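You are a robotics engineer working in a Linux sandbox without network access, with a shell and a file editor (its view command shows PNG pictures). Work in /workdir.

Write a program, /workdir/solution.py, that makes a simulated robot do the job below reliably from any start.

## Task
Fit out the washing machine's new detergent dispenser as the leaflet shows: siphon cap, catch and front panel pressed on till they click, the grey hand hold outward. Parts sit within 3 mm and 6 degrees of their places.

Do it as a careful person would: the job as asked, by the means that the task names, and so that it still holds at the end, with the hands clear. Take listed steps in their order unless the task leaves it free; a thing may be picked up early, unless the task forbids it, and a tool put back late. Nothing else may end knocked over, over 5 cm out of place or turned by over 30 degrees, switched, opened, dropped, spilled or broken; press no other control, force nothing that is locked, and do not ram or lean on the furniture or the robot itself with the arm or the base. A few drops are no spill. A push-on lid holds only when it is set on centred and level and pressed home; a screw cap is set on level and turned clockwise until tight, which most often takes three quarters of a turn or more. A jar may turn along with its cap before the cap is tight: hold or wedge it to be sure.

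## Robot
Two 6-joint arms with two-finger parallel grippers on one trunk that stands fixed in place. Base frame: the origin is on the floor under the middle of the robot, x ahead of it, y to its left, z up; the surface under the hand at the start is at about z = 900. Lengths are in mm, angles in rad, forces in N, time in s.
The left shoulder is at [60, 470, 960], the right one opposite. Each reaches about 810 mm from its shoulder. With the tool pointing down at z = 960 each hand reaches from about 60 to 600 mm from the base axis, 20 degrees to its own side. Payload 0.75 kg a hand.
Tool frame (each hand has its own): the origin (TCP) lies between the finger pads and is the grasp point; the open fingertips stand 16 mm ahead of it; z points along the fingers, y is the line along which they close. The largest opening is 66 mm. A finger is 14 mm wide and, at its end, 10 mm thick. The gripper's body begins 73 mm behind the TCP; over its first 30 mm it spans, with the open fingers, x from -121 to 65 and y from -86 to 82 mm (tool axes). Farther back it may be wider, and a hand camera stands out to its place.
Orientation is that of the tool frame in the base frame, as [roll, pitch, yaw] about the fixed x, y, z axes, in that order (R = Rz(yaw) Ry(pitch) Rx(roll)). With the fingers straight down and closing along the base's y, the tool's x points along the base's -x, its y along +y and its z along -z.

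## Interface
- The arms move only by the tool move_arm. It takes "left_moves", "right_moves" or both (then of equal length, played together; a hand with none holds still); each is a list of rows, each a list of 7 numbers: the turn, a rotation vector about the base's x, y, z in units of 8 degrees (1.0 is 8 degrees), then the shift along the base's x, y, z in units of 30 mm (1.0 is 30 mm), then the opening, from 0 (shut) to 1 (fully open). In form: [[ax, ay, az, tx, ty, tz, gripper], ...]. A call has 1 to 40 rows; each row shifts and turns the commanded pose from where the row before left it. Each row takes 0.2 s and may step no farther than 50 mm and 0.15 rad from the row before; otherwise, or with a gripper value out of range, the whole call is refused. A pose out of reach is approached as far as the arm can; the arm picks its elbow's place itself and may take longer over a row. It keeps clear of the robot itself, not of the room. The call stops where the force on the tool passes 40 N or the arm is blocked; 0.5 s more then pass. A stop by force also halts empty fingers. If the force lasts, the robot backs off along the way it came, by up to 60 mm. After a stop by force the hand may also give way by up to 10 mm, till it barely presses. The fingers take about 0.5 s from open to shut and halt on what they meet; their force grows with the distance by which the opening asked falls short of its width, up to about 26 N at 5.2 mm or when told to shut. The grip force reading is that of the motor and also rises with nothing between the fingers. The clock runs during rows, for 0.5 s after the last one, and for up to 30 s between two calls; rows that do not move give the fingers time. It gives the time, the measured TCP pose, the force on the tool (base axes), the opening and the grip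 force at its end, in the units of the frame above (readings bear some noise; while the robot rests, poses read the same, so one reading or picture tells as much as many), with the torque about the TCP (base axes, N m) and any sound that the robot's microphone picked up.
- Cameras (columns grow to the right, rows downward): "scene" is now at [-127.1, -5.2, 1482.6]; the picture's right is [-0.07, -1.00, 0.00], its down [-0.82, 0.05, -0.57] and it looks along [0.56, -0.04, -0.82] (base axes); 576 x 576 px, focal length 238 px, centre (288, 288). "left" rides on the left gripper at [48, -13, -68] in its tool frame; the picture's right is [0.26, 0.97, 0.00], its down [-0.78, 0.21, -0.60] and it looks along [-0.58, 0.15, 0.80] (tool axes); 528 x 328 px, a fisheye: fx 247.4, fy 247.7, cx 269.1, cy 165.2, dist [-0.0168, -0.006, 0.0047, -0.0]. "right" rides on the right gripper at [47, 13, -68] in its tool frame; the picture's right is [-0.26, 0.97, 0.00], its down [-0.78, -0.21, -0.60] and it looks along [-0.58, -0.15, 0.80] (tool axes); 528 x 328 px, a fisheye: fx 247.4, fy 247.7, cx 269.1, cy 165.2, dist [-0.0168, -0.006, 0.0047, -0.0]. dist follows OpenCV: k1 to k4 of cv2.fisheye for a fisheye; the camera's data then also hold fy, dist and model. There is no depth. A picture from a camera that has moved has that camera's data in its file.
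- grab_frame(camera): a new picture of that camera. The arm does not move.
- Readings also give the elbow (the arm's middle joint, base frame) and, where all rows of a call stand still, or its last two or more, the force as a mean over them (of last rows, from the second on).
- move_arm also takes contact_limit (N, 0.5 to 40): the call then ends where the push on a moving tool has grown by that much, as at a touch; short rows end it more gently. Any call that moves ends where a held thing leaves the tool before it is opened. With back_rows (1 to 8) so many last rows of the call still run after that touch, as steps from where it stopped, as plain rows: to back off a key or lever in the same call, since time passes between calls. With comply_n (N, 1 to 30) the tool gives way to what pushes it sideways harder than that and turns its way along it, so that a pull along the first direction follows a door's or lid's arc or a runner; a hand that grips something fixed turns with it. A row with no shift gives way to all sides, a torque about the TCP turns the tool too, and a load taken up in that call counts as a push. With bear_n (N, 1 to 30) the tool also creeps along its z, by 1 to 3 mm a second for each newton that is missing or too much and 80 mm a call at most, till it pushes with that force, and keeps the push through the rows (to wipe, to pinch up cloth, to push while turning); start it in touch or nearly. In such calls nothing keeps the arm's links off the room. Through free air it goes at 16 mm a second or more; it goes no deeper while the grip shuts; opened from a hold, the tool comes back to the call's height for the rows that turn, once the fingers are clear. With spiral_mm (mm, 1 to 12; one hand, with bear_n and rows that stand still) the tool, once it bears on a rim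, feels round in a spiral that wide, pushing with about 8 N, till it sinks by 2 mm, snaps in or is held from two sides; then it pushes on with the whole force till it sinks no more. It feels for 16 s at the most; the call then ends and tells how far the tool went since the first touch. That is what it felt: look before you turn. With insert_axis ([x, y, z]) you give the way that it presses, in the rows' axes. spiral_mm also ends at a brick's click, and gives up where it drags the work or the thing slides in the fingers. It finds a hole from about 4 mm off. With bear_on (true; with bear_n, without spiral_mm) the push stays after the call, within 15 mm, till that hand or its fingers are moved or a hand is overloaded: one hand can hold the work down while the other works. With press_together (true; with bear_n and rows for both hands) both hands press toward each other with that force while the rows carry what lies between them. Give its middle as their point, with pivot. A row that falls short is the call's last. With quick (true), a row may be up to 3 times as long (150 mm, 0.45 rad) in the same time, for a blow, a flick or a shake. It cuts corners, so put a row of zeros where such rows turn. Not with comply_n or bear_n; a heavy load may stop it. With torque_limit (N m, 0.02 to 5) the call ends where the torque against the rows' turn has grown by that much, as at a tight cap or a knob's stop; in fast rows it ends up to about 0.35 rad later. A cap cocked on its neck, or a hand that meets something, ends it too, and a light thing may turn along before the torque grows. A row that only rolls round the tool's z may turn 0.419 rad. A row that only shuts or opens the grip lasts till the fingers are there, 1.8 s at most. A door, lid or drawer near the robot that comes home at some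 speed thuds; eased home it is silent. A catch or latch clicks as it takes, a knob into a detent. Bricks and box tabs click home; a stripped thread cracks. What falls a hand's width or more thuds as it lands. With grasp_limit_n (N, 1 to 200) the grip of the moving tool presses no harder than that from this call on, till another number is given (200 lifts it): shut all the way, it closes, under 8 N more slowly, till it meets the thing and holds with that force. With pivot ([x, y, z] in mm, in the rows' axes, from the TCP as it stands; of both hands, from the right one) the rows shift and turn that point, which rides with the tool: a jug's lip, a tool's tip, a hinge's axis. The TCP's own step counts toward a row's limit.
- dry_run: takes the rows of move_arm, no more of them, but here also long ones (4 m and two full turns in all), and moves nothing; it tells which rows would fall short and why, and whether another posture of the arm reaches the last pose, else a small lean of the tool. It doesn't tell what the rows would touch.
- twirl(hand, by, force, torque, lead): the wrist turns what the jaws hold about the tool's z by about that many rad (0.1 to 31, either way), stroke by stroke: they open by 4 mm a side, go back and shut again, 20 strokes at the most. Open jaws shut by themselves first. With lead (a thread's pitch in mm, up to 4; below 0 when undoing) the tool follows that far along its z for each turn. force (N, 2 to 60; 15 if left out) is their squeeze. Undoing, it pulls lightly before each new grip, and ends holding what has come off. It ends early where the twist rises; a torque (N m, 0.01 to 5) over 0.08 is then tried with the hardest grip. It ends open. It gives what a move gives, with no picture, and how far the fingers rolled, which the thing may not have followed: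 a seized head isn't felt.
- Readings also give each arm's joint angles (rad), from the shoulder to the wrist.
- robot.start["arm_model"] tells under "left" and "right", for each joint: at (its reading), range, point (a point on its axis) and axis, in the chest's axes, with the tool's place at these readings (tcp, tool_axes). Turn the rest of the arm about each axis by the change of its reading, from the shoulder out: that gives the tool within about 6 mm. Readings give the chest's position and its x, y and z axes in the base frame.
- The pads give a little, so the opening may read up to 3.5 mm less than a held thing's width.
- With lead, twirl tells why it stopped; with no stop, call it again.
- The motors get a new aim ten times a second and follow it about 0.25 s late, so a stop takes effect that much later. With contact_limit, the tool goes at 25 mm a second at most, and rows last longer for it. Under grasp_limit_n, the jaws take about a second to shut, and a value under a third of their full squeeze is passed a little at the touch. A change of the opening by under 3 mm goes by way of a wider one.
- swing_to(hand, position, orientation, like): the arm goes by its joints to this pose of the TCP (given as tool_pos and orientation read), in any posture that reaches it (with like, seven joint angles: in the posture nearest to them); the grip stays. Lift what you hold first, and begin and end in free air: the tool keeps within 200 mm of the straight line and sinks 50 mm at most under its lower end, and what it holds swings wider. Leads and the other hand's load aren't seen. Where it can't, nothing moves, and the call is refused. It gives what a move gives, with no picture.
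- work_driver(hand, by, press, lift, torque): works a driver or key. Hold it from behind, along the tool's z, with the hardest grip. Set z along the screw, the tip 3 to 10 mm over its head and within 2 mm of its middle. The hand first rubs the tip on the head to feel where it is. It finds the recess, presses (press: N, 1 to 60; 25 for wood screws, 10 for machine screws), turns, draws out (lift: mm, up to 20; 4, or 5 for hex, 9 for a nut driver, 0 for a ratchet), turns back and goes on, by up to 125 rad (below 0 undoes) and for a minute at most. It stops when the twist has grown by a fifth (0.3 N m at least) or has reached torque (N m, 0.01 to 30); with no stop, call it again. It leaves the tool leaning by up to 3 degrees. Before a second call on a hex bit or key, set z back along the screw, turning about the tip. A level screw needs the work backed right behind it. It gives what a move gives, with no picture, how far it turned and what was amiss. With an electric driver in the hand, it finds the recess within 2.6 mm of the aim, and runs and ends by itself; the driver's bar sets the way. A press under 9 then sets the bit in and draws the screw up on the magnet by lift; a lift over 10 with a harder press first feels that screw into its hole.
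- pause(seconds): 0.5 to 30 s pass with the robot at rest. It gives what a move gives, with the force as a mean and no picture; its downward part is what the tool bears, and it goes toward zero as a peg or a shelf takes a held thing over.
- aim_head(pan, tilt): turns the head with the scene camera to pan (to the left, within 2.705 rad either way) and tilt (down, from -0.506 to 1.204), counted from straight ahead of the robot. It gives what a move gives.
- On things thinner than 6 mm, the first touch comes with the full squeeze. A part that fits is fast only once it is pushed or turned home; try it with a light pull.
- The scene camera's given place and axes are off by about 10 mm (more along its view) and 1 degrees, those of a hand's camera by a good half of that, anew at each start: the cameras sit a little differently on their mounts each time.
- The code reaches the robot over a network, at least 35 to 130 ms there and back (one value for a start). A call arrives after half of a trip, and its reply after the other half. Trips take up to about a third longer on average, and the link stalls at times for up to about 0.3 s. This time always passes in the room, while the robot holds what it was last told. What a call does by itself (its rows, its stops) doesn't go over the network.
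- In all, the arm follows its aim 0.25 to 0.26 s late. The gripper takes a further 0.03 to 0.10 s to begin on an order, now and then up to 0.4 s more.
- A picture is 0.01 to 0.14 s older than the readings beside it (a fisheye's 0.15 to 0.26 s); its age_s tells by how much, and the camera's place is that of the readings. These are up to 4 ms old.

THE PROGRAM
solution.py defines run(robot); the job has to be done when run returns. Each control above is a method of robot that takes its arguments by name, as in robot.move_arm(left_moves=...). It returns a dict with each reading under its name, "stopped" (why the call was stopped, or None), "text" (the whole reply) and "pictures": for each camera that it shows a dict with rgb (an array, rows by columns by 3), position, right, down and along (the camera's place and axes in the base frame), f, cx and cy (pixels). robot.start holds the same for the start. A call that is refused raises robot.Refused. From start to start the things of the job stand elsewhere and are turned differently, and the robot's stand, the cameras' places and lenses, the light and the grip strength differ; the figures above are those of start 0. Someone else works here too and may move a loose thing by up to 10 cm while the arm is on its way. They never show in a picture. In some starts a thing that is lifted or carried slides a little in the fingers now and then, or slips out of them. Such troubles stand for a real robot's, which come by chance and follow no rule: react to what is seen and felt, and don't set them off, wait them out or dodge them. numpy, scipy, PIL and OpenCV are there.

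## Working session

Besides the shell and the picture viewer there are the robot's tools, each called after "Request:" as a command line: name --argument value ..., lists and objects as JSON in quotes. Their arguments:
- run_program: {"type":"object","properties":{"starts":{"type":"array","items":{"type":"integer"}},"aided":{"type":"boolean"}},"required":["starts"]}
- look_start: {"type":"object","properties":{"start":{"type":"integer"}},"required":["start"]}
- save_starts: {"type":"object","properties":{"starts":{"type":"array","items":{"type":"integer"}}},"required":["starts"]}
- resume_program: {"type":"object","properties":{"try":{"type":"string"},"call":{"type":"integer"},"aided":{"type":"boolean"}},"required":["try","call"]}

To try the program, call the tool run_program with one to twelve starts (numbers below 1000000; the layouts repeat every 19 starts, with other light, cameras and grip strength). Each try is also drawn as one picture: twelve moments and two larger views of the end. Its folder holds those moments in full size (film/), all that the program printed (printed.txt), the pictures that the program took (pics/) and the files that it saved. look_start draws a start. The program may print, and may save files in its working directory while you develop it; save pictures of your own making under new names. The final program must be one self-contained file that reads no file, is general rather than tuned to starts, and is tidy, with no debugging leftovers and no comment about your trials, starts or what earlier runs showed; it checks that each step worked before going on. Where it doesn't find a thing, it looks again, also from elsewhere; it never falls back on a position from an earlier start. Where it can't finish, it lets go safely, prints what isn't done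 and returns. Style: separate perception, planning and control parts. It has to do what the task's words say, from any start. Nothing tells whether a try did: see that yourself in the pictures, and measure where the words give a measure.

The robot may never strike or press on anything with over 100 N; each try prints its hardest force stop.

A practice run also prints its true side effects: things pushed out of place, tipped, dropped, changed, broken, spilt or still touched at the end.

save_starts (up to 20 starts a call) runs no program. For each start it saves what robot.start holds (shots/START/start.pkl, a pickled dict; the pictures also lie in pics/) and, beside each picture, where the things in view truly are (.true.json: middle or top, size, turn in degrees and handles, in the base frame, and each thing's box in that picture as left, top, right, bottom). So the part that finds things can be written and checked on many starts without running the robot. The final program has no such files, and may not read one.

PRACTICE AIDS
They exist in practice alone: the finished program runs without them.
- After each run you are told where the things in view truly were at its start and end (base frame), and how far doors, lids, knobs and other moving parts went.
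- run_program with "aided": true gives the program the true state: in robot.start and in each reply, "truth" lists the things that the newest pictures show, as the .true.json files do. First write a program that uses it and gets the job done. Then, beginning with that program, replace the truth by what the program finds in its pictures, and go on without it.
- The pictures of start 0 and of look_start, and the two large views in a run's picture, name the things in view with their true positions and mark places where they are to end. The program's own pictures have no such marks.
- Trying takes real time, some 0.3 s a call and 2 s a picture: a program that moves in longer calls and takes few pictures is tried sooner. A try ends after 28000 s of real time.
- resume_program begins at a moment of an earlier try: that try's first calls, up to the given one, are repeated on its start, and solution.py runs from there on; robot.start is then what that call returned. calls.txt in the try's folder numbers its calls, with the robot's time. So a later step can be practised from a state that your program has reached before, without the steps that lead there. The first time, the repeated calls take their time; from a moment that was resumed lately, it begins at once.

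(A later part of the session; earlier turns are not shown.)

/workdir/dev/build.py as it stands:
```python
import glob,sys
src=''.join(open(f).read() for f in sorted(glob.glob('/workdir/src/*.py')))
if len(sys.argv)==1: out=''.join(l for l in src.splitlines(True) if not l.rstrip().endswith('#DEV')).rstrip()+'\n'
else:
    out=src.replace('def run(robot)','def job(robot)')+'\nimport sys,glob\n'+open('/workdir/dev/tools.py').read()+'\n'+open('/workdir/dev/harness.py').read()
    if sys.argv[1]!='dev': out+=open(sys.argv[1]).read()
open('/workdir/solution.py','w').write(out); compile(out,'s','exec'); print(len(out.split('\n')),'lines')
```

Request:
run_program --starts '[75,76,77,78,79,80,81,82,83,84]'

```text
start 75: the program ran to its end; ended at 477 s after 336 calls; force stops 0; side effects: none; picture: runs/036_start75/film.png
truly, at the start (base frame, mm): white detergent dispenser middle [471.0, 162.0, 925.0], turned -22.0 degrees; blue liquid flap middle [507.0, -309.0, 936.0], turned -93.0 degrees; purple softener cover middle [484.0, -374.0, 914.0], turned 178.0 degrees; blue siphon cap middle [490.0, -180.0, 926.0], turned 40.0 degrees; green release catch middle [430.0, -167.0, 911.0], turned -92.0 degrees; dispenser front panel middle [470.0, -68.0, 934.0], turned 96.0 degrees; oven temperature dial middle [299.0, -650.0, 798.0], turned to 0.0 degrees (shut 0.0, open 260.0); floor spray bottle head middle [689.0, 217.0, 1036.0], turned -78.0 degrees; floor spray bottle trigger middle [682.0, 247.0, 1114.0], turned to -0.0 degrees (shut 0.0, open 20.0); top drawer middle [556.0, 85.0, 772.0], slid to 0.0 (shut 0.0, open 475.0)
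truly, at the end (base frame, mm): white detergent dispenser middle [401.0, -133.0, 925.0], turned -92.0 degrees; blue liquid flap middle [359.0, -164.0, 934.0], turned -92.0 degrees; purple softener cover middle [416.0, -102.0, 948.0], turned -92.0 degrees; blue siphon cap middle [411.0, -214.0, 936.0], turned 163.0 degrees; green release catch middle [451.0, -223.0, 951.0], turned 87.0 degrees; dispenser front panel middle [406.0, -21.0, 940.0], turned -92.0 degrees; leaflet middle [475.0, 618.0, 1033.0], turned -89.0 degrees; oven temperature dial middle [299.0, -650.0, 798.0], turned to 0.0 degrees (shut 0.0, open 260.0); oven mode dial middle [299.0, -310.0, 798.0], turned to 0.0 degrees (shut 0.0, open 270.0)
truly, parts that move: oven temperature dial turns from 0 (shut) to 260 (open) degrees: 0 at the start, 0 to 0 on the way, 0 at the end; floor spray bottle trigger turns from 0 (shut) to 20 (open) degrees: -0 at the start, -0 to -0 on the way, -0 at the end; top drawer slides from 0 (shut) to 475 (open) mm: 0 at the start, 0 to 0 on the way, 0 at the end; oven mode dial turns from 0 (shut) to 270 (open) degrees: 0 at the start, 0 to 0 on the way, 0 at the end; second drawer slides from 0 (shut) to 475 (open) mm: 0 at the start, 0 to 0 on the way, 0 at the end; oven door turns from 0 (shut) to 88 (open) degrees: -0 at the start, -0 to -0 on the way, -0 at the end
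The right hand moves the front panel.
The right hand moves the siphon cap.
The right hand moves the catch.
The right hand moves the front panel.
The left hand moves the dispenser.
The right hand fits the flap.
The right hand fits the siphon cap.
The right hand fits the cover.
The right hand fits the catch.
The catch is pressed again.
The right hand fits the front panel.
The front panel is pressed again.
All parts are fitted.

start 76: the program ran to its end; ended at 475 s after 334 calls; force stops 0; side effects: none; picture: runs/036_start76/film.png
truly, at the start (base frame, mm): white detergent dispenser middle [466.0, 134.0, 925.0], turned -81.0 degrees; blue liquid flap middle [387.0, -419.0, 936.0], turned -62.0 degrees; purple softener cover middle [465.0, -284.0, 914.0], turned -147.0 degrees; blue siphon cap middle [472.0, -160.0, 926.0], turned -77.0 degrees; green release catch middle [366.0, -334.0, 911.0], turned -116.0 degrees; dispenser front panel middle [343.0, -120.0, 934.0], turned -158.0 degrees; flap stand middle [387.0, -420.0, 911.0], turned -62.0 degrees; floor spray bottle head middle [639.0, 167.0, 1036.0], turned -78.0 degrees; oven mode dial middle [249.0, -360.0, 798.0], turned to 0.0 degrees (shut 0.0, open 270.0); floor spray bottle trigger middle [632.0, 197.0, 1114.0], turned to -0.0 degrees (shut 0.0, open 20.0); floor spray bottle middle [640.0, 160.0, 1003.0], turned -78.0 degrees; top drawer middle [506.0, 35.0, 772.0], slid to 0.0 (shut 0.0, open 475.0); sponge middle [630.0, -370.0, 916.0]
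truly, at the end (base frame, mm): white detergent dispenser middle [358.0, -118.0, 925.0], turned -88.0 degrees; blue liquid flap middle [318.0, -153.0, 934.0], turned -88.0 degrees; purple softener cover middle [370.0, -86.0, 948.0], turned -88.0 degrees; blue siphon cap middle [375.0, -199.0, 936.0], turned -53.0 degrees; green release catch middle [415.0, -204.0, 951.0], turned 92.0 degrees; dispenser front panel middle [353.0, -6.0, 940.0], turned -88.0 degrees; leaflet middle [405.0, 531.0, 1033.0], turned -89.0 degrees; flap stand middle [387.0, -420.0, 911.0], turned -61.0 degrees; oven mode dial middle [249.0, -360.0, 798.0], turned to 0.0 degrees (shut 0.0, open 270.0); oven temperature dial middle [249.0, -700.0, 798.0], turned to 0.0 degrees (shut 0.0, open 260.0)
truly, parts that move: oven mode dial turns from 0 (shut) to 270 (open) degrees: 0 at the start, 0 to 0 on the way, 0 at the end; floor spray bottle trigger turns from 0 (shut) to 20 (open) degrees: -0 at the start, -0 to -0 on the way, -0 at the end; top drawer slides from 0 (shut) to 475 (open) mm: 0 at the start, 0 to 0 on the way, 0 at the end; oven temperature dial turns from 0 (shut) to 260 (open) degrees: 0 at the start, 0 to 0 on the way, 0 at the end; second drawer slides from 0 (shut) to 475 (open) mm: 0 at the start, 0 to 0 on the way, 0 at the end
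The right hand moves the front panel.
Setback: the front panel has slipped out.
The right hand moves the siphon cap.
The right hand moves the front panel.
The right hand moves the dispenser.
The right hand fits the flap.
The right hand fits the siphon cap.
The siphon cap is pressed again.
The right hand fits the cover.
The right hand fits the catch.
The catch is pressed again.
The right hand fits the front panel.
Setback: the front panel has slipped out.
The right hand fits the front panel.
The front panel is pressed again.
All parts are fitted.

start 77: the program ran to its end; ended at 390 s after 204 calls; force stops 2, the hardest at 40 N; side effects: none; picture: runs/036_start77/film.png
truly, at the start (base frame, mm): white detergent dispenser middle [417.0, 104.0, 925.0], turned -45.0 degrees; blue liquid flap middle [366.0, -316.0, 936.0], turned -99.0 degrees; purple softener cover middle [423.0, -107.0, 914.0], turned 11.0 degrees; blue siphon cap middle [461.0, -296.0, 926.0], turned -82.0 degrees; green release catch middle [428.0, -482.0, 911.0], turned 95.0 degrees; dispenser front panel middle [418.0, -173.0, 934.0], turned -87.0 degrees; flap stand middle [366.0, -316.0, 911.0], turned -99.0 degrees; floor spray bottle head middle [639.0, 167.0, 1036.0], turned -78.0 degrees; floor spray bottle trigger middle [632.0, 197.0, 1114.0], turned to -0.0 degrees (shut 0.0, open 20.0); oven mode dial middle [249.0, -360.0, 798.0], turned to 0.0 degrees (shut 0.0, open 270.0); floor spray bottle middle [640.0, 160.0, 1003.0], turned -78.0 degrees; top drawer middle [506.0, 35.0, 772.0], slid to 0.0 (shut 0.0, open 475.0); sponge middle [630.0, -370.0, 916.0]
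truly, at the end (base frame, mm): white detergent dispenser middle [417.0, 104.0, 925.0], turned -45.0 degrees; blue liquid flap middle [366.0, -316.0, 936.0], turned -99.0 degrees; purple softener cover middle [415.0, -121.0, 914.0], turned 10.0 degrees; blue siphon cap middle [461.0, -296.0, 926.0], turned -82.0 degrees; green release catch middle [428.0, -482.0, 911.0], turned 95.0 degrees; dispenser front panel middle [417.0, -188.0, 911.0], turned -80.0 degrees; leaflet middle [419.0, 564.0, 1033.0], turned -92.0 degrees; flap stand middle [366.0, -316.0, 911.0], turned -99.0 degrees; oven mode dial middle [249.0, -360.0, 798.0], turned to 0.0 degrees (shut 0.0, open 270.0); oven temperature dial middle [249.0, -700.0, 798.0], turned to 0.0 degrees (shut 0.0, open 260.0)
truly, parts that move: floor spray bottle trigger turns from 0 (shut) to 20 (open) degrees: -0 at the start, -0 to -0 on the way, -0 at the end; oven mode dial turns from 0 (shut) to 270 (open) degrees: 0 at the start, 0 to 0 on the way, 0 at the end; top drawer slides from 0 (shut) to 475 (open) mm: 0 at the start, 0 to 0 on the way, 0 at the end; oven temperature dial turns from 0 (shut) to 260 (open) degrees: 0 at the start, 0 to 0 on the way, 0 at the end; second drawer slides from 0 (shut) to 475 (open) mm: 0 at the start, 0 to 0 on the way, 0 at the end
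The right hand moves the cover.
Setback: the hand did not get to the cover.
The right hand moves the cover.
Setback: the hand did not get to the cover.
The right hand moves the cover.
Setback: the hand did not get to the cover.
The right hand moves the cover.
Setback: the hand did not get to the cover.
The right hand moves the cover.
Setback: the hand did not get to the cover.
The right hand moves the cover.
Setback: the hand did not get to the cover.
The right hand moves the cover.
Setback: the cover is not where it was.
The right hand moves the front panel.
Setback: the front panel is not where it was.
The right hand moves the front panel.
Setback: the front panel is not where it was.
The right hand moves the cover.
Setback: the right hand was stopped.
The right hand moves the cover.
Setback: the hand did not get to the cover.
The right hand moves the cover.
Setback: the right hand was stopped.
Not fitted: flap, siphon cap, cover, catch, front panel.

start 78: the program ran to its end; ended at 492 s after 387 calls; force stops 0; side effects: none; picture: runs/036_start78/film.png
truly, at the start (base frame, mm): white detergent dispenser middle [461.0, 164.0, 925.0], turned 71.0 degrees; blue liquid flap middle [418.0, -383.0, 936.0], turned -101.0 degrees; purple softener cover middle [485.0, -70.0, 914.0], turned 112.0 degrees; blue siphon cap middle [414.0, -242.0, 926.0], turned -70.0 degrees; green release catch middle [359.0, -313.0, 911.0], turned -61.0 degrees; dispenser front panel middle [400.0, -165.0, 934.0], turned -100.0 degrees; floor spray bottle trigger middle [632.0, 197.0, 1114.0], turned to -0.0 degrees (shut 0.0, open 20.0); floor spray bottle head middle [639.0, 167.0, 1036.0], turned -78.0 degrees; flap stand middle [418.0, -384.0,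 911.0], turned -101.0 degrees; floor spray bottle middle [640.0, 160.0, 1003.0], turned -78.0 degrees; oven mode dial middle [249.0, -360.0, 798.0], turned to 0.0 degrees (shut 0.0, open 270.0); top drawer middle [506.0, 35.0, 772.0], slid to 0.0 (shut 0.0, open 475.0)
truly, at the end (base frame, mm): white detergent dispenser middle [368.0, -90.0, 925.0], turned 89.0 degrees; blue liquid flap middle [409.0, -57.0, 934.0], turned -91.0 degrees; purple softener cover middle [355.0, -121.0, 948.0], turned 89.0 degrees; blue siphon cap middle [356.0, -8.0, 936.0], turned 0.0 degrees; green release catch middle [316.0, -1.0, 951.0], turned -91.0 degrees; dispenser front panel middle [367.0, -202.0, 940.0], turned 89.0 degrees; leaflet middle [400.0, 575.0, 1033.0], turned -90.0 degrees; flap stand middle [418.0, -384.0, 911.0], turned -100.0 degrees; oven mode dial middle [249.0, -360.0, 798.0], turned to 0.0 degrees (shut 0.0, open 270.0); oven temperature dial middle [249.0, -700.0, 798.0], turned to 0.0 degrees (shut 0.0, open 260.0)
truly, parts that move: floor spray bottle trigger turns from 0 (shut) to 20 (open) degrees: -0 at the start, -0 to -0 on the way, -0 at the end; oven mode dial turns from 0 (shut) to 270 (open) degrees: 0 at the start, 0 to 0 on the way, 0 at the end; top drawer slides from 0 (shut) to 475 (open) mm: 0 at the start, 0 to 0 on the way, 0 at the end; oven temperature dial turns from 0 (shut) to 260 (open) degrees: 0 at the start, 0 to 0 on the way, 0 at the end; second drawer slides from 0 (shut) to 475 (open) mm: 0 at the start, 0 to 0 on the way, 0 at the end
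The right hand moves the cover.
The right hand moves the front panel.
The left hand moves the dispenser.
The right hand fits the flap.
The right hand fits the siphon cap.
The right hand fits the cover.
The right hand fits the catch.
The catch is pressed again.
The right hand fits the front panel.
The front panel is pressed again.
All parts are fitted.

start 79: the program ran to its end; ended at 878 s after 813 calls; force stops 0; side effects: none; picture: runs/036_start79/film.png
truly, at the start (base frame, mm): white detergent dispenser middle [461.0, 250.0, 925.0], turned -100.0 degrees; blue liquid flap middle [399.0, -390.0, 936.0], turned -118.0 degrees; purple softener cover middle [422.0, -278.0, 914.0], turned 83.0 degrees; blue siphon cap middle [325.0, -92.0, 926.0], turned -84.0 degrees; green release catch middle [380.0, -202.0, 911.0], turned -105.0 degrees; dispenser front panel middle [407.0, 0.0, 934.0], turned -116.0 degrees; floor spray bottle head middle [639.0, 217.0, 1036.0], turned -78.0 degrees; flap stand middle [398.0, -390.0, 911.0], turned -118.0 degrees; oven mode dial middle [249.0, -310.0, 798.0], turned to 0.0 degrees (shut 0.0, open 270.0); floor spray bottle trigger middle [632.0, 247.0, 1114.0], turned to -0.0 degrees (shut 0.0, open 20.0); floor spray bottle middle [640.0, 210.0, 1003.0], turned -78.0 degrees; top drawer middle [506.0, 85.0, 772.0], slid to 0.0 (shut 0.0, open 475.0)
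truly, at the end (base frame, mm): white detergent dispenser middle [409.0, -30.0, 925.0], turned -102.0 degrees; blue liquid flap middle [360.0, -52.0, 959.0], turned -102.0 degrees; purple softener cover middle [428.0, -1.0, 948.0], turned 78.0 degrees; blue siphon cap middle [405.0, -112.0, 936.0], turned -139.0 degrees; green release catch middle [443.0, -127.0, 951.0], turned -102.0 degrees; dispenser front panel middle [433.0, 80.0, 940.0], turned -102.0 degrees; leaflet middle [422.0, 612.0, 1033.0], turned -92.0 degrees; flap stand middle [398.0, -390.0, 911.0], turned -119.0 degrees; oven temperature dial middle [249.0, -650.0, 798.0], turned to 0.0 degrees (shut 0.0, open 260.0); oven mode dial middle [249.0, -310.0, 798.0], turned to 0.0 degrees (shut 0.0, open 270.0)
truly, parts that move: oven mode dial turns from 0 (shut) to 270 (open) degrees: 0 at the start, 0 to 0 on the way, 0 at the end; floor spray bottle trigger turns from 0 (shut) to 20 (open) degrees: -0 at the start, -0 to -0 on the way, -0 at the end; top drawer slides from 0 (shut) to 475 (open) mm: 0 at the start, 0 to 0 on the way, 0 at the end; oven temperature dial turns from 0 (shut) to 260 (open) degrees: 0 at the start, 0 to 0 on the way, 0 at the end; second drawer slides from 0 (shut) to 475 (open) mm: 0 at the start, 0 to 0 on the way, 0 at the end
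The right hand moves the siphon cap.
The left hand moves the front panel.
The left hand moves the dispenser.
The right hand fits the flap.
The flap is pressed again.
The flap is pressed again.
Setback: the flap is not where it was.
The flap is pressed again.
Setback: the flap is not where it was.
The right hand fits the siphon cap.
The siphon cap is pressed again.
The right hand fits the cover.
The right hand fits the catch.
The catch is pressed again.
The left hand fits the front panel.
The front panel is pressed again.
Put in, but perhaps not home: flap.

start 80: the program ran to its end; ended at 353 s after 254 calls; force stops 0; side effects: none; picture: runs/036_start80/film.png
truly, at the start (base frame, mm): white detergent dispenser middle [442.0, 136.0, 925.0], turned -86.0 degrees; blue liquid flap middle [364.0, -404.0, 936.0], turned -80.0 degrees; purple softener cover middle [397.0, -37.0, 914.0], turned -15.0 degrees; blue siphon cap middle [472.0, -289.0, 926.0], turned -116.0 degrees; green release catch middle [371.0, -335.0, 911.0], turned -53.0 degrees; dispenser front panel middle [412.0, -143.0, 934.0], turned -112.0 degrees; floor spray bottle head middle [639.0, 167.0, 1036.0], turned -78.0 degrees; floor spray bottle trigger middle [632.0, 197.0, 1114.0], turned to -0.0 degrees (shut 0.0, open 20.0); flap stand middle [364.0, -404.0, 911.0], turned -80.0 degrees; floor spray bottle middle [640.0, 160.0, 1003.0], turned -78.0 degrees; oven mode dial middle [249.0, -360.0, 798.0], turned to 0.0 degrees (shut 0.0, open 270.0); top drawer middle [506.0, 35.0, 772.0], slid to 0.0 (shut 0.0, open 475.0)
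truly, at the end (base frame, mm): white detergent dispenser middle [357.0, -152.0, 925.0], turned -91.0 degrees; blue liquid flap middle [316.0, -184.0, 934.0], turned -91.0 degrees; purple softener cover middle [370.0, -121.0, 948.0], turned -91.0 degrees; blue siphon cap middle [370.0, -233.0, 936.0], turned -109.0 degrees; green release catch middle [410.0, -241.0, 951.0], turned 89.0 degrees; dispenser front panel middle [359.0, -40.0, 940.0], turned -91.0 degrees; leaflet middle [424.0, 560.0, 1033.0], turned -90.0 degrees; flap stand middle [364.0, -404.0, 911.0], turned -80.0 degrees; oven mode dial middle [249.0, -360.0, 798.0], turned to 0.0 degrees (shut 0.0, open 270.0); oven temperature dial middle [249.0, -700.0, 798.0], turned to 0.0 degrees (shut 0.0, open 260.0)
truly, parts that move: floor spray bottle trigger turns from 0 (shut) to 20 (open) degrees: -0 at the start, -0 to -0 on the way, -0 at the end; oven mode dial turns from 0 (shut) to 270 (open) degrees: 0 at the start, 0 to 0 on the way, 0 at the end; top drawer slides from 0 (shut) to 475 (open) mm: 0 at the start, 0 to 0 on the way, 0 at the end; oven temperature dial turns from 0 (shut) to 260 (open) degrees: 0 at the start, 0 to 0 on the way, 0 at the end; second drawer slides from 0 (shut) to 475 (open) mm: 0 at the start, 0 to 0 on the way, 0 at the end
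The right hand moves the cover.
The right hand moves the front panel.
The right hand moves the dispenser.
The right hand fits the flap.
The right hand fits the siphon cap.
The right hand fits the cover.
The right hand fits the catch.
The right hand fits the front panel.
The front panel is pressed again.
All parts are fitted.

start 81: the program ran to its end; ended at 284 s after 115 calls; force stops 0; side effects: none; picture: runs/036_start81/film.png
truly, at the start (base frame, mm): white detergent dispenser middle [524.0, 181.0, 925.0], turned 14.0 degrees; blue liquid flap middle [593.0, -220.0, 936.0], turned -98.0 degrees; purple softener cover middle [474.0, -350.0, 914.0], turned 116.0 degrees; blue siphon cap middle [445.0, -187.0, 926.0], turned 69.0 degrees; green release catch middle [496.0, -234.0, 911.0], turned -88.0 degrees; dispenser front panel middle [556.0, -70.0, 934.0], turned -94.0 degrees; oven temperature dial middle [349.0, -650.0, 798.0], turned to 0.0 degrees (shut 0.0, open 260.0)
truly, at the end (base frame, mm): white detergent dispenser middle [576.0, 124.0, 925.0], turned 13.0 degrees; blue liquid flap middle [593.0, -220.0, 936.0], turned -98.0 degrees; purple softener cover middle [474.0, -350.0, 914.0], turned 116.0 degrees; blue siphon cap middle [418.0, -225.0, 926.0], turned -77.0 degrees; green release catch middle [496.0, -234.0, 911.0], turned -88.0 degrees; dispenser front panel middle [585.0, -379.0, 934.0], turned -33.0 degrees; leaflet middle [508.0, 595.0, 1033.0], turned -92.0 degrees; oven temperature dial middle [349.0, -650.0, 798.0], turned to 0.0 degrees (shut 0.0, open 260.0); oven mode dial middle [349.0, -310.0, 798.0], turned to 0.0 degrees (shut 0.0, open 270.0)
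truly, parts that move: oven temperature dial turns from 0 (shut) to 260 (open) degrees: 0 at the start, 0 to 0 on the way, 0 at the end; oven mode dial turns from 0 (shut) to 270 (open) degrees: 0 at the start, 0 to 0 on the way, 0 at the end; top drawer slides from 0 (shut) to 475 (open) mm: 0 at the start, 0 to 0 on the way, 0 at the end; floor spray bottle trigger turns from 0 (shut) to 20 (open) degrees: -0 at the start, -0 to -0 on the way, -0 at the end; second drawer slides from 0 (shut) to 475 (open) mm: 0 at the start, 0 to 0 on the way, 0 at the end
The right hand moves the siphon cap.
The right hand moves the front panel.
The left hand moves the dispenser.
Setback: the dispenser is not where it was.
The right hand moves the dispenser.
Setback: the dispenser is not where it was.
The right hand moves the dispenser.
Setback: the dispenser is not where it was.
The right hand moves the dispenser.
Setback: the dispenser is not where it was.
The right hand moves the dispenser.
Setback: the dispenser is not where it was.
The right hand moves the dispenser.
Setback: the dispenser is not where it was.
The right hand moves the dispenser.
Setback: the dispenser is not where it was.
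The right hand moves the dispenser.
Setback: the dispenser is not where it was.
There is no way to bring the flap to its seat.
Not fitted: flap, siphon cap, cover, catch, front panel.

start 82: the program ran to its end; ended at 276 s after 173 calls; force stops 0; side effects: none; picture: runs/036_start82/film.png
truly, at the start (base frame, mm): white detergent dispenser middle [450.0, 274.0, 925.0], turned -2.0 degrees; blue liquid flap middle [420.0, -332.0, 936.0], turned -106.0 degrees; purple softener cover middle [474.0, -198.0, 914.0], turned 85.0 degrees; blue siphon cap middle [431.0, -120.0, 926.0], turned -80.0 degrees; green release catch middle [361.0, -255.0, 911.0], turned -67.0 degrees; dispenser front panel middle [385.0, 56.0, 934.0], turned 125.0 degrees; flap stand middle [420.0, -333.0, 911.0], turned -106.0 degrees; oven mode dial middle [249.0, -260.0, 798.0], turned to 0.0 degrees (shut 0.0, open 270.0); floor spray bottle head middle [639.0, 267.0, 1036.0], turned -78.0 degrees; floor spray bottle trigger middle [632.0, 297.0, 1114.0], turned to -0.0 degrees (shut 0.0, open 20.0); floor spray bottle middle [640.0, 260.0, 1003.0], turned -78.0 degrees; top drawer middle [506.0, 135.0, 772.0], slid to 0.0 (shut 0.0, open 475.0); sponge middle [630.0, -270.0, 916.0]
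truly, at the end (base frame, mm): white detergent dispenser middle [359.0, -91.0, 925.0], turned 91.0 degrees; blue liquid flap middle [399.0, -58.0, 934.0], turned -89.0 degrees; purple softener cover middle [469.0, -113.0, 914.0], turned 84.0 degrees; blue siphon cap middle [344.0, -10.0, 936.0], turned 107.0 degrees; green release catch middle [361.0, -255.0, 911.0], turned -67.0 degrees; dispenser front panel middle [385.0, -427.0, 934.0], turned 59.0 degrees; leaflet middle [425.0, 623.0, 1033.0], turned -89.0 degrees; oven temperature dial middle [249.0, -600.0, 798.0], turned to 0.0 degrees (shut 0.0, open 260.0); flap stand middle [420.0, -332.0, 911.0], turned -106.0 degrees; oven mode dial middle [249.0, -260.0, 798.0], turned to 0.0 degrees (shut 0.0, open 270.0)
truly, parts that move: oven mode dial turns from 0 (shut) to 270 (open) degrees: 0 at the start, 0 to 0 on the way, 0 at the end; floor spray bottle trigger turns from 0 (shut) to 20 (open) degrees: -0 at the start, -0 to -0 on the way, -0 at the end; top drawer slides from 0 (shut) to 475 (open) mm: 0 at the start, 0 to 0 on the way, 0 at the end; oven temperature dial turns from 0 (shut) to 260 (open) degrees: 0 at the start, 0 to 0 on the way, 0 at the end; second drawer slides from 0 (shut) to 475 (open) mm: 0 at the start, 0 to 0 on the way, 0 at the end
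The right hand moves the siphon cap.
The right hand moves the front panel.
The left hand moves the dispenser.
The right hand fits the flap.
The right hand fits the siphon cap.
The siphon cap is pressed again.
The right hand fits the cover.
Setback: the cover is not where it was.
There is no way to bring the cover to its seat.
Not fitted: cover, catch, front panel.

start 83: the program ran to its end; ended at 360 s after 248 calls; force stops 0; side effects: none; picture: runs/036_start83/film.png
truly, at the start (base frame, mm): white detergent dispenser middle [455.0, 130.0, 925.0], turned 112.0 degrees; blue liquid flap middle [500.0, -399.0, 936.0], turned -95.0 degrees; purple softener cover middle [456.0, -80.0, 914.0], turned 6.0 degrees; blue siphon cap middle [369.0, -260.0, 926.0], turned -79.0 degrees; green release catch middle [369.0, -349.0, 911.0], turned -58.0 degrees; dispenser front panel middle [395.0, -194.0, 934.0], turned 81.0 degrees; flap stand middle [500.0, -399.0, 911.0], turned -95.0 degrees; floor spray bottle head middle [639.0, 167.0, 1036.0], turned -78.0 degrees; floor spray bottle trigger middle [632.0, 197.0, 1114.0], turned to -0.0 degrees (shut 0.0, open 20.0); oven mode dial middle [249.0, -360.0, 798.0], turned to 0.0 degrees (shut 0.0, open 270.0); floor spray bottle middle [640.0, 160.0, 1003.0], turned -78.0 degrees; top drawer middle [506.0, 35.0, 772.0], slid to 0.0 (shut 0.0, open 475.0); sponge middle [630.0, -370.0, 916.0]; microfibre cloth middle [700.0, -130.0, 906.0]
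truly, at the end (base frame, mm): white detergent dispenser middle [359.0, -32.0, 925.0], turned 91.0 degrees; blue liquid flap middle [399.0, 2.0, 934.0], turned -90.0 degrees; purple softener cover middle [347.0, -64.0, 948.0], turned 91.0 degrees; blue siphon cap middle [345.0, 49.0, 936.0], turned -142.0 degrees; green release catch middle [305.0, 56.0, 951.0], turned 90.0 degrees; dispenser front panel middle [361.0, -144.0, 940.0], turned 90.0 degrees; leaflet middle [408.0, 513.0, 1033.0], turned -92.0 degrees; oven mode dial middle [249.0, -360.0, 798.0], turned to 0.0 degrees (shut 0.0, open 270.0); oven temperature dial middle [249.0, -700.0, 798.0], turned to 0.0 degrees (shut 0.0, open 260.0); flap stand middle [500.0, -397.0, 911.0], turned -94.0 degrees
truly, parts that move: floor spray bottle trigger turns from 0 (shut) to 20 (open) degrees: -0 at the start, -0 to -0 on the way, -0 at the end; oven mode dial turns from 0 (shut) to 270 (open) degrees: 0 at the start, 0 to 0 on the way, 0 at the end; top drawer slides from 0 (shut) to 475 (open) mm: 0 at the start, 0 to 0 on the way, 0 at the end; oven temperature dial turns from 0 (shut) to 260 (open) degrees: 0 at the start, 0 to 0 on the way, 0 at the end; second drawer slides from 0 (shut) to 475 (open) mm: 0 at the start, 0 to 0 on the way, 0 at the end
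The right hand moves the cover.
The left hand moves the dispenser.
The right hand fits the flap.
The right hand fits the siphon cap.
The right hand fits the cover.
The right hand fits the catch.
The catch is pressed again.
The right hand fits the front panel.
The front panel is pressed again.
All parts are fitted.

start 84: the program ran to its end; ended at 603 s after 464 calls; force stops 0; side effects: none; picture: runs/036_start84/film.png
truly, at the start (base frame, mm): white detergent dispenser middle [432.0, 278.0, 925.0], turned -9.0 degrees; blue liquid flap middle [509.0, -309.0, 936.0], turned -107.0 degrees; purple softener cover middle [463.0, -214.0, 914.0], turned 93.0 degrees; blue siphon cap middle [455.0, -122.0, 926.0], turned -121.0 degrees; green release catch middle [317.0, -97.0, 911.0], turned -83.0 degrees; dispenser front panel middle [456.0, 48.0, 934.0], turned 32.0 degrees; floor spray bottle head middle [639.0, 267.0, 1036.0], turned -78.0 degrees; floor spray bottle trigger middle [632.0, 297.0, 1114.0], turned to -0.0 degrees (shut 0.0, open 20.0); oven mode dial middle [249.0, -260.0, 798.0], turned to 0.0 degrees (shut 0.0, open 270.0); floor spray bottle middle [640.0, 260.0, 1003.0], turned -78.0 degrees; flap stand middle [509.0, -309.0, 911.0], turned -107.0 degrees; top drawer middle [506.0, 135.0, 772.0], slid to 0.0 (shut 0.0, open 475.0); sponge middle [630.0, -270.0, 916.0]
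truly, at the end (base frame, mm): white detergent dispenser middle [408.0, -120.0, 925.0], turned -58.0 degrees; blue liquid flap middle [391.0, -170.0, 934.0], turned -58.0 degrees; purple softener cover middle [402.0, -87.0, 948.0], turned 122.0 degrees; blue siphon cap middle [462.0, -182.0, 936.0], turned -93.0 degrees; green release catch middle [500.0, -166.0, 951.0], turned 122.0 degrees; dispenser front panel middle [348.0, -25.0, 940.0], turned -58.0 degrees; leaflet middle [412.0, 631.0, 1033.0], turned -88.0 degrees; oven temperature dial middle [249.0, -600.0, 798.0], turned to 0.0 degrees (shut 0.0, open 260.0); oven mode dial middle [249.0, -260.0, 798.0], turned to 0.0 degrees (shut 0.0, open 270.0)
truly, parts that move: floor spray bottle trigger turns from 0 (shut) to 20 (open) degrees: -0 at the start, -0 to -0 on the way, -0 at the end; oven mode dial turns from 0 (shut) to 270 (open) degrees: 0 at the start, 0 to 0 on the way, 0 at the end; top drawer slides from 0 (shut) to 475 (open) mm: 0 at the start, 0 to 0 on the way, 0 at the end; oven temperature dial turns from 0 (shut) to 260 (open) degrees: 0 at the start, 0 to 0 on the way, 0 at the end; second drawer slides from 0 (shut) to 475 (open) mm: 0 at the start, 0 to 0 on the way, 0 at the end
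The right hand moves the catch.
Setback: the catch is not where it was.
The right hand moves the catch.
The right hand moves the siphon cap.
The right hand moves the catch.
The left hand moves the front panel.
The right hand moves the front panel.
The left hand moves the dispenser.
The right hand fits the flap.
The right hand fits the siphon cap.
The right hand fits the cover.
The right hand moves the dispenser.
The right hand fits the catch.
The catch is pressed again.
The right hand fits the front panel.
The front panel is pressed again.
All parts are fitted.
```

View /workdir/runs/036_start77/film.png

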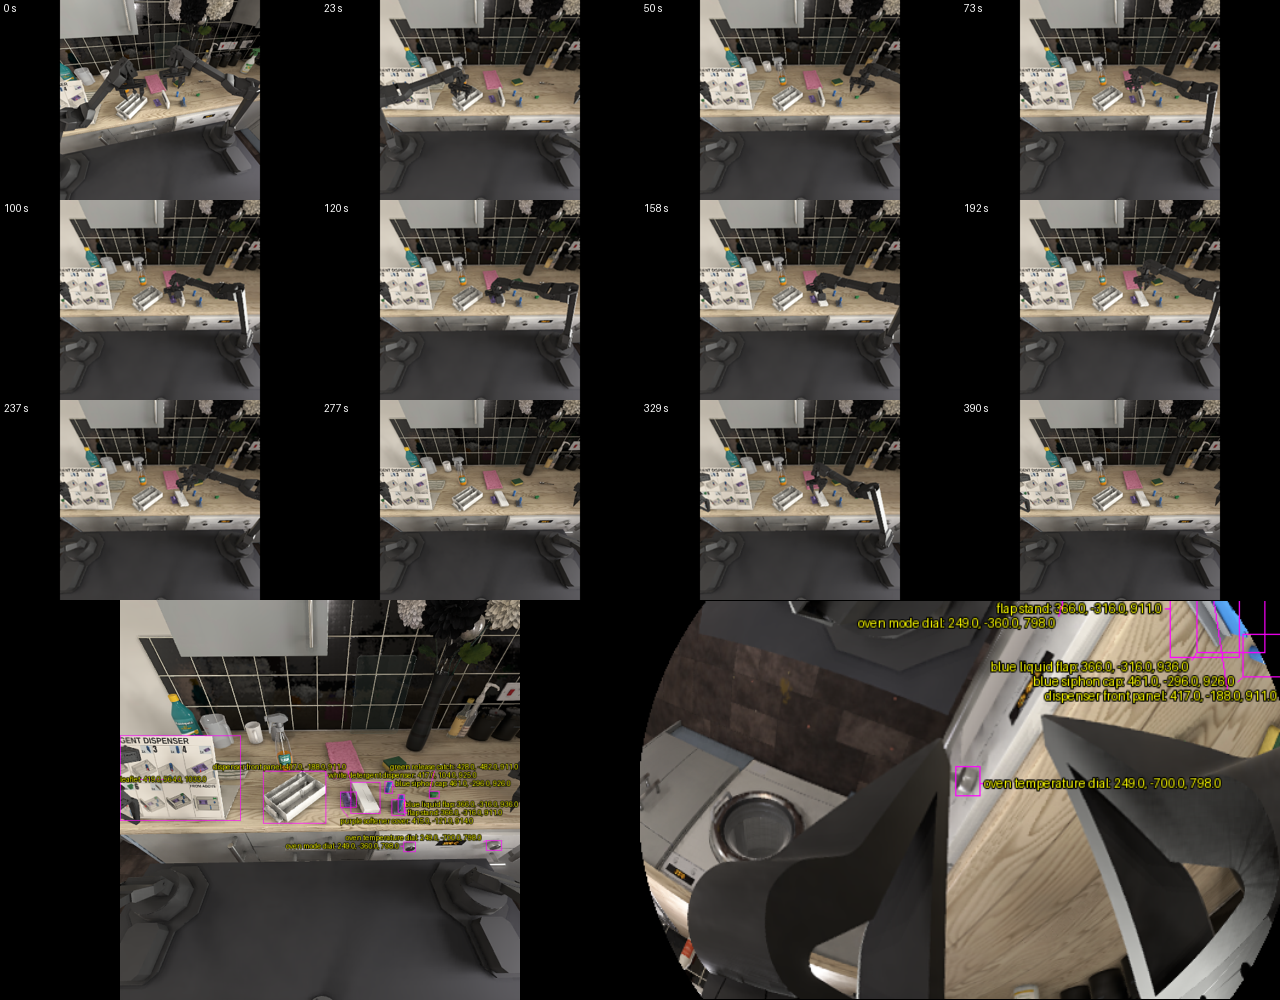

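```bash
cd /workdir; cat dev/fp.py; ls runs/036_start77/pics | head -80 | tr '\n' ' '; cut -c1-110 runs/036_start77/calls.txt | head -70
```

```text
"""fp.py RUN_startN pic ... : sheet of the program's own pictures"""
import sys,cv2,numpy as np,glob
ims=[]
for a in sys.argv[2:]:
    f=glob.glob(f'/workdir/runs/{sys.argv[1]}/pics/{int(a):03d}_*.png')[0]; im=cv2.imread(f)
    im=cv2.resize(im,(528,328)) if im.shape[0]!=328 else im
    cv2.putText(im,a,(5,20),0,0.7,(0,0,255),2); ims.append(im)
while len(ims)%3: ims.append(0*ims[0])
cv2.imwrite('/workdir/view/p.png',np.vstack([np.hstack(ims[i:i+3]) for i in range(0,len(ims),3)]))
000_left.json 000_left.png 000_right.json 000_right.png 000_scene.json 000_scene.png 006_scene.json 006_scene.png 009_left.json 009_left.png 012_right.json 012_right.png 015_right.json 015_right.png 021_right.json 021_right.png 023_right.json 023_right.png 040_right.json 040_right.png 042_right.json 042_right.png 057_right.json 057_right.png 059_right.json 059_right.png 076_right.json 076_right.png 078_right.json 078_right.png 092_right.json 092_right.png 095_right.json 095_right.png 111_right.json 111_right.png 113_right.json 113_right.png 127_right.json 127_right.png 130_right.json 130_right.png 134_right.json 134_right.png 136_right.json 136_right.png 138_right.json 138_right.png 141_right.json 141_right.png 143_scene.json 143_scene.png 145_right.json 145_right.png 148_right.json 148_right.png 150_right.json 150_right.png 152_right.json 152_right.png 155_right.json 155_right.png 157_right.json 157_right.png 159_right.json 159_right.png 162_scene.json 162_scene.png 164_right.json 164_right.png 166_right.json 166_right.png 169_right.json 169_right.png 171_scene.json 171_scene.png 173_right.json 173_right.png 175_right.json 175_right.png 1 6.0 s move_arm
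2 10.7 s move_arm
3 11.9 s aim_head
4 12.1 s grab_frame
5 23.2 s move_arm
6 23.4 s grab_frame
7 31.9 s move_arm
8 32.0 s grab_frame
9 41.3 s move_arm
10 41.4 s grab_frame
11 50.3 s move_arm
12 54.0 s move_arm
13 55.5 s move_arm
14 55.6 s grab_frame
15 57.1 s move_arm
16 57.2 s grab_frame
17 58.4 s move_arm
18 60.0 s move_arm
19 61.1 s move_arm
20 62.1 s move_arm
21 63.2 s move_arm
22 64.2 s move_arm
23 65.3 s move_arm
24 66.3 s move_arm
25 67.4 s move_arm
26 68.6 s move_arm
27 70.7 s move_arm
28 72.7 s move_arm
29 74.0 s move_arm
30 74.1 s grab_frame
31 75.5 s move_arm
32 75.7 s grab_frame
33 77.1 s move_arm
34 78.5 s move_arm
35 79.6 s move_arm
36 80.6 s move_arm
37 81.7 s move_arm
38 82.7 s move_arm
39 83.8 s move_arm
40 84.8 s move_arm
41 85.8 s move_arm
42 88.3 s move_arm
43 94.8 s move_arm
44 95.0 s grab_frame
45 96.2 s move_arm
46 96.4 s grab_frame
47 98.3 s move_arm
48 100.0 s move_arm
49 101.0 s move_arm
50 102.1 s move_arm
51 103.1 s move_arm
52 104.2 s move_arm
53 105.2 s move_arm
54 106.2 s move_arm
55 107.3 s move_arm
56 108.5 s move_arm
57 111.0 s move_arm
58 113.3 s move_arm
59 114.5 s move_arm
60 114.7 s grab_frame
61 115.9 s move_arm
62 116.0 s grab_frame
63 117.6 s move_arm
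64 119.2 s move_arm
65 120.3 s move_arm
66 121.3 s move_arm
67 122.4 s move_arm
68 123.4 s move_arm
69 124.5 s move_arm
70 125.5 s move_arm
```

```bash
cd /workdir && python3 dev/fp.py 036_start77 9 12 15 21 23 40 42 57 59 76 78 92; python3 dev/build.py dev
```

```text
2335 lines
```

View /workdir/view/p.png

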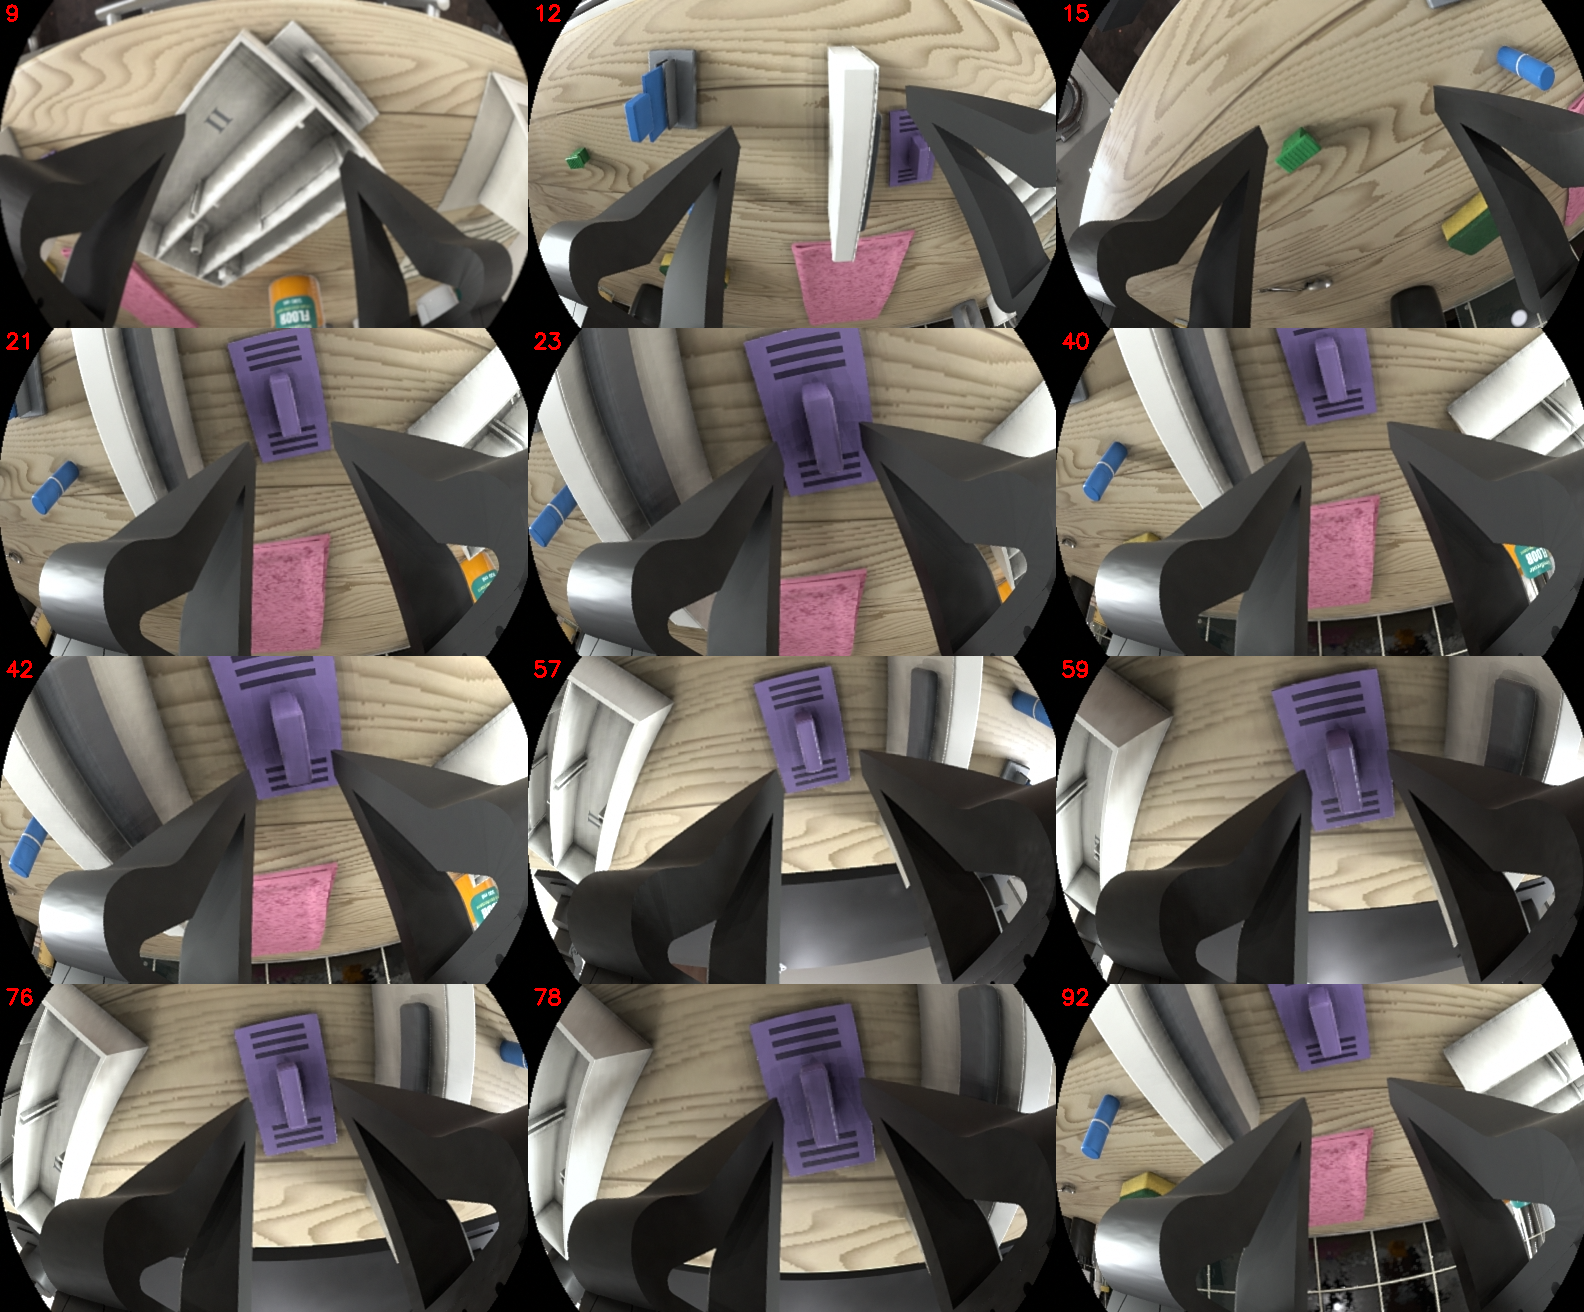

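```bash
cd /workdir && sed -n 60,120p dev/harness.py; cat dev/st.py | head -40; for s in 79 81 82; do ls runs/036_start$s/pics/*.png | sed 's/.*\///; s/.png//' | tr '\n' ' ' | cut -c1-1500; echo; done
```

```text
            if DEPTH[0]==0: EVENTS.append((REC.n,name,[_enc(x) for x in a],k))
            DEPTH[0]+=1
            try: r=f(self,*a,**k)
            finally: DEPTH[0]-=1
            if name=='develop': r.n=REC.n
            if name=='__init__': WORLD.append(self)
            if name=='detach': TOUCHED.add(a[0])
            return r
        setattr(World,name,g)
    for name in ('__init__','feel','develop','track','locate','find','put','attach','detach','loosen','adjust_scene','seat','forget','has_pivoted'):
        if hasattr(World,name): wrap(name)
def run(robot):
    global REC,OUT
    OUT=open('log.txt','w'); REC=Recorder(robot); _hook(); t=time.process_time()
    try: job(REC)
    except Exception: print(''.join(traceback.format_exc().split('\n')[-8:])[-500:]); traceback.print_exc(file=OUT)
    print('cpu',round(time.process_time()-t))
    pickle.dump(REC.log,open('log.pkl','wb')); pickle.dump(EVENTS,open('events.pkl','wb'))
import re,glob,sys
for pat in sys.argv[1:]:
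  for f in sorted(glob.glob(f'/workdir/runs/{pat}*/log.txt')):
    L=open(f).read().split('\n'); out=[]; n=0; first=None
    for l in L:
        m=re.match(r'\[(\d+) t=\d+\] (.*)',l)
        if not m: continue
        c,t=int(m.group(1)),m.group(2)
        if t.startswith('MOVE'):
            w=t.split(); hand='L' if ' left' in t else 'R'; out.append(f"{hand}{'' if 'fits' in t else '>'}{w[1][:3]}{w[-1]}"); n=0
        elif t.startswith('JAM'): n+=1
        elif t.startswith('IN ') and n: out.append(f'J{n}'); n=0
        elif t.startswith('FELT'): out.append(f'F{n}'); n=0
        elif t.startswith('push') and int(t.split()[1])>7: out.append('p'+t.split()[1])
        elif t.startswith('SETBACK'): out.append(f"{f'J{n} ' if n else ''}<{c}:{t[12:50]}>")
        elif t.startswith('!!') and not re.search('TRUTH|heard: snap|it sank and|went since the first',t): out.append(f'!{c}:{t[3:70]}')
        elif t.startswith('SEATED') and 'False' in t.split('[')[0].split()[-2]: out.append(f'?{c}unseen')
    print(f.split('/')[-2][9:],' '.join(out))
000_left 000_right 000_scene 006_scene 009_left 012_right 015_right 020_right 023_right 026_right 030_right 032_right 039_right 045_left 047_left 052_left 056_left 058_left 067_left 071_left 073_left 079_left 086_left 092_right 094_right 098_right 102_right 104_right 109_right 119_right 126_right 136_right 138_right 143_right 146_right 156_right 159_right 162_right 167_right 169_right 173_right 183_right 187_right 192_right 196_right 199_right 203_right 206_right 216_right 221_right 224_right 230_right 232_right 236_right 240_right 242_right 244_right 251_right 256_right 258_right 266_right 270_right 275_right 286_right 289_right 297_right 301_right 305_right 314_right 317_right 320_right 324_right 329_right 334_right 340_right 344_right 354_right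 357_right 364_right 370_right 374_right 380_right 384_right 395_right 400_right 403_right 405_right 409_right 415_right 422_right 431_right 435_right 437_right 443_right 447_right 454_right 456_right 460_right 465_right 473_right 475_right 477_right 479_right 483_right 491_right 493_right 495_right 498_right 500_right 502_right 504_right 507_right 509_right 512_right 514_right 517_right 520_right 523_right 526_right 528_right 536_right 538_right 543_right 545_right 547_right 550_right 558_right 561_right 563_right 567_right 570_right 572_right 574_right 576_right 580_right 588_right 596_right 600_right 605_right 609_right 611_right 617_right 620_right 622_right 624_right 629_right 633_right 635_right 637_right 640_right 646_right 64

000_left 000_right 000_scene 005_scene 008_left 012_right 015_right 019_right 021_right 025_right 028_right 031_right 038_right 042_right 044_right 049_right 052_right 056_right 064_right 069_left 074_left 080_right 084_left 089_right 092_left 097_right 102_left 107_right 112_left 117_right 122_left 127_right 131_left 136_right 141_left 

000_left 000_right 000_scene 006_scene 009_left 012_left 015_right 017_right 022_right 024_right 028_right 032_right 034_right 042_right 046_right 048_right 053_right 056_right 059_right 066_right 072_left 074_left 077_left 086_left 091_right 093_right 097_right 101_right 103_right 105_right 112_right 121_right 123_right 125_right 129_right 134_right 136_right 138_right 144_right 147_right 149_right 155_right 158_right 161_right 163_right 167_right 169_right 175_right 177_right 179_right 183_right 191_right 194_right 197_right 201_right 
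```

```bash
cd /workdir && python3 dev/fp.py 036_start81 8 12 69 74 80 84 89 92 97 107 127 136
```

```text
(no output)
```

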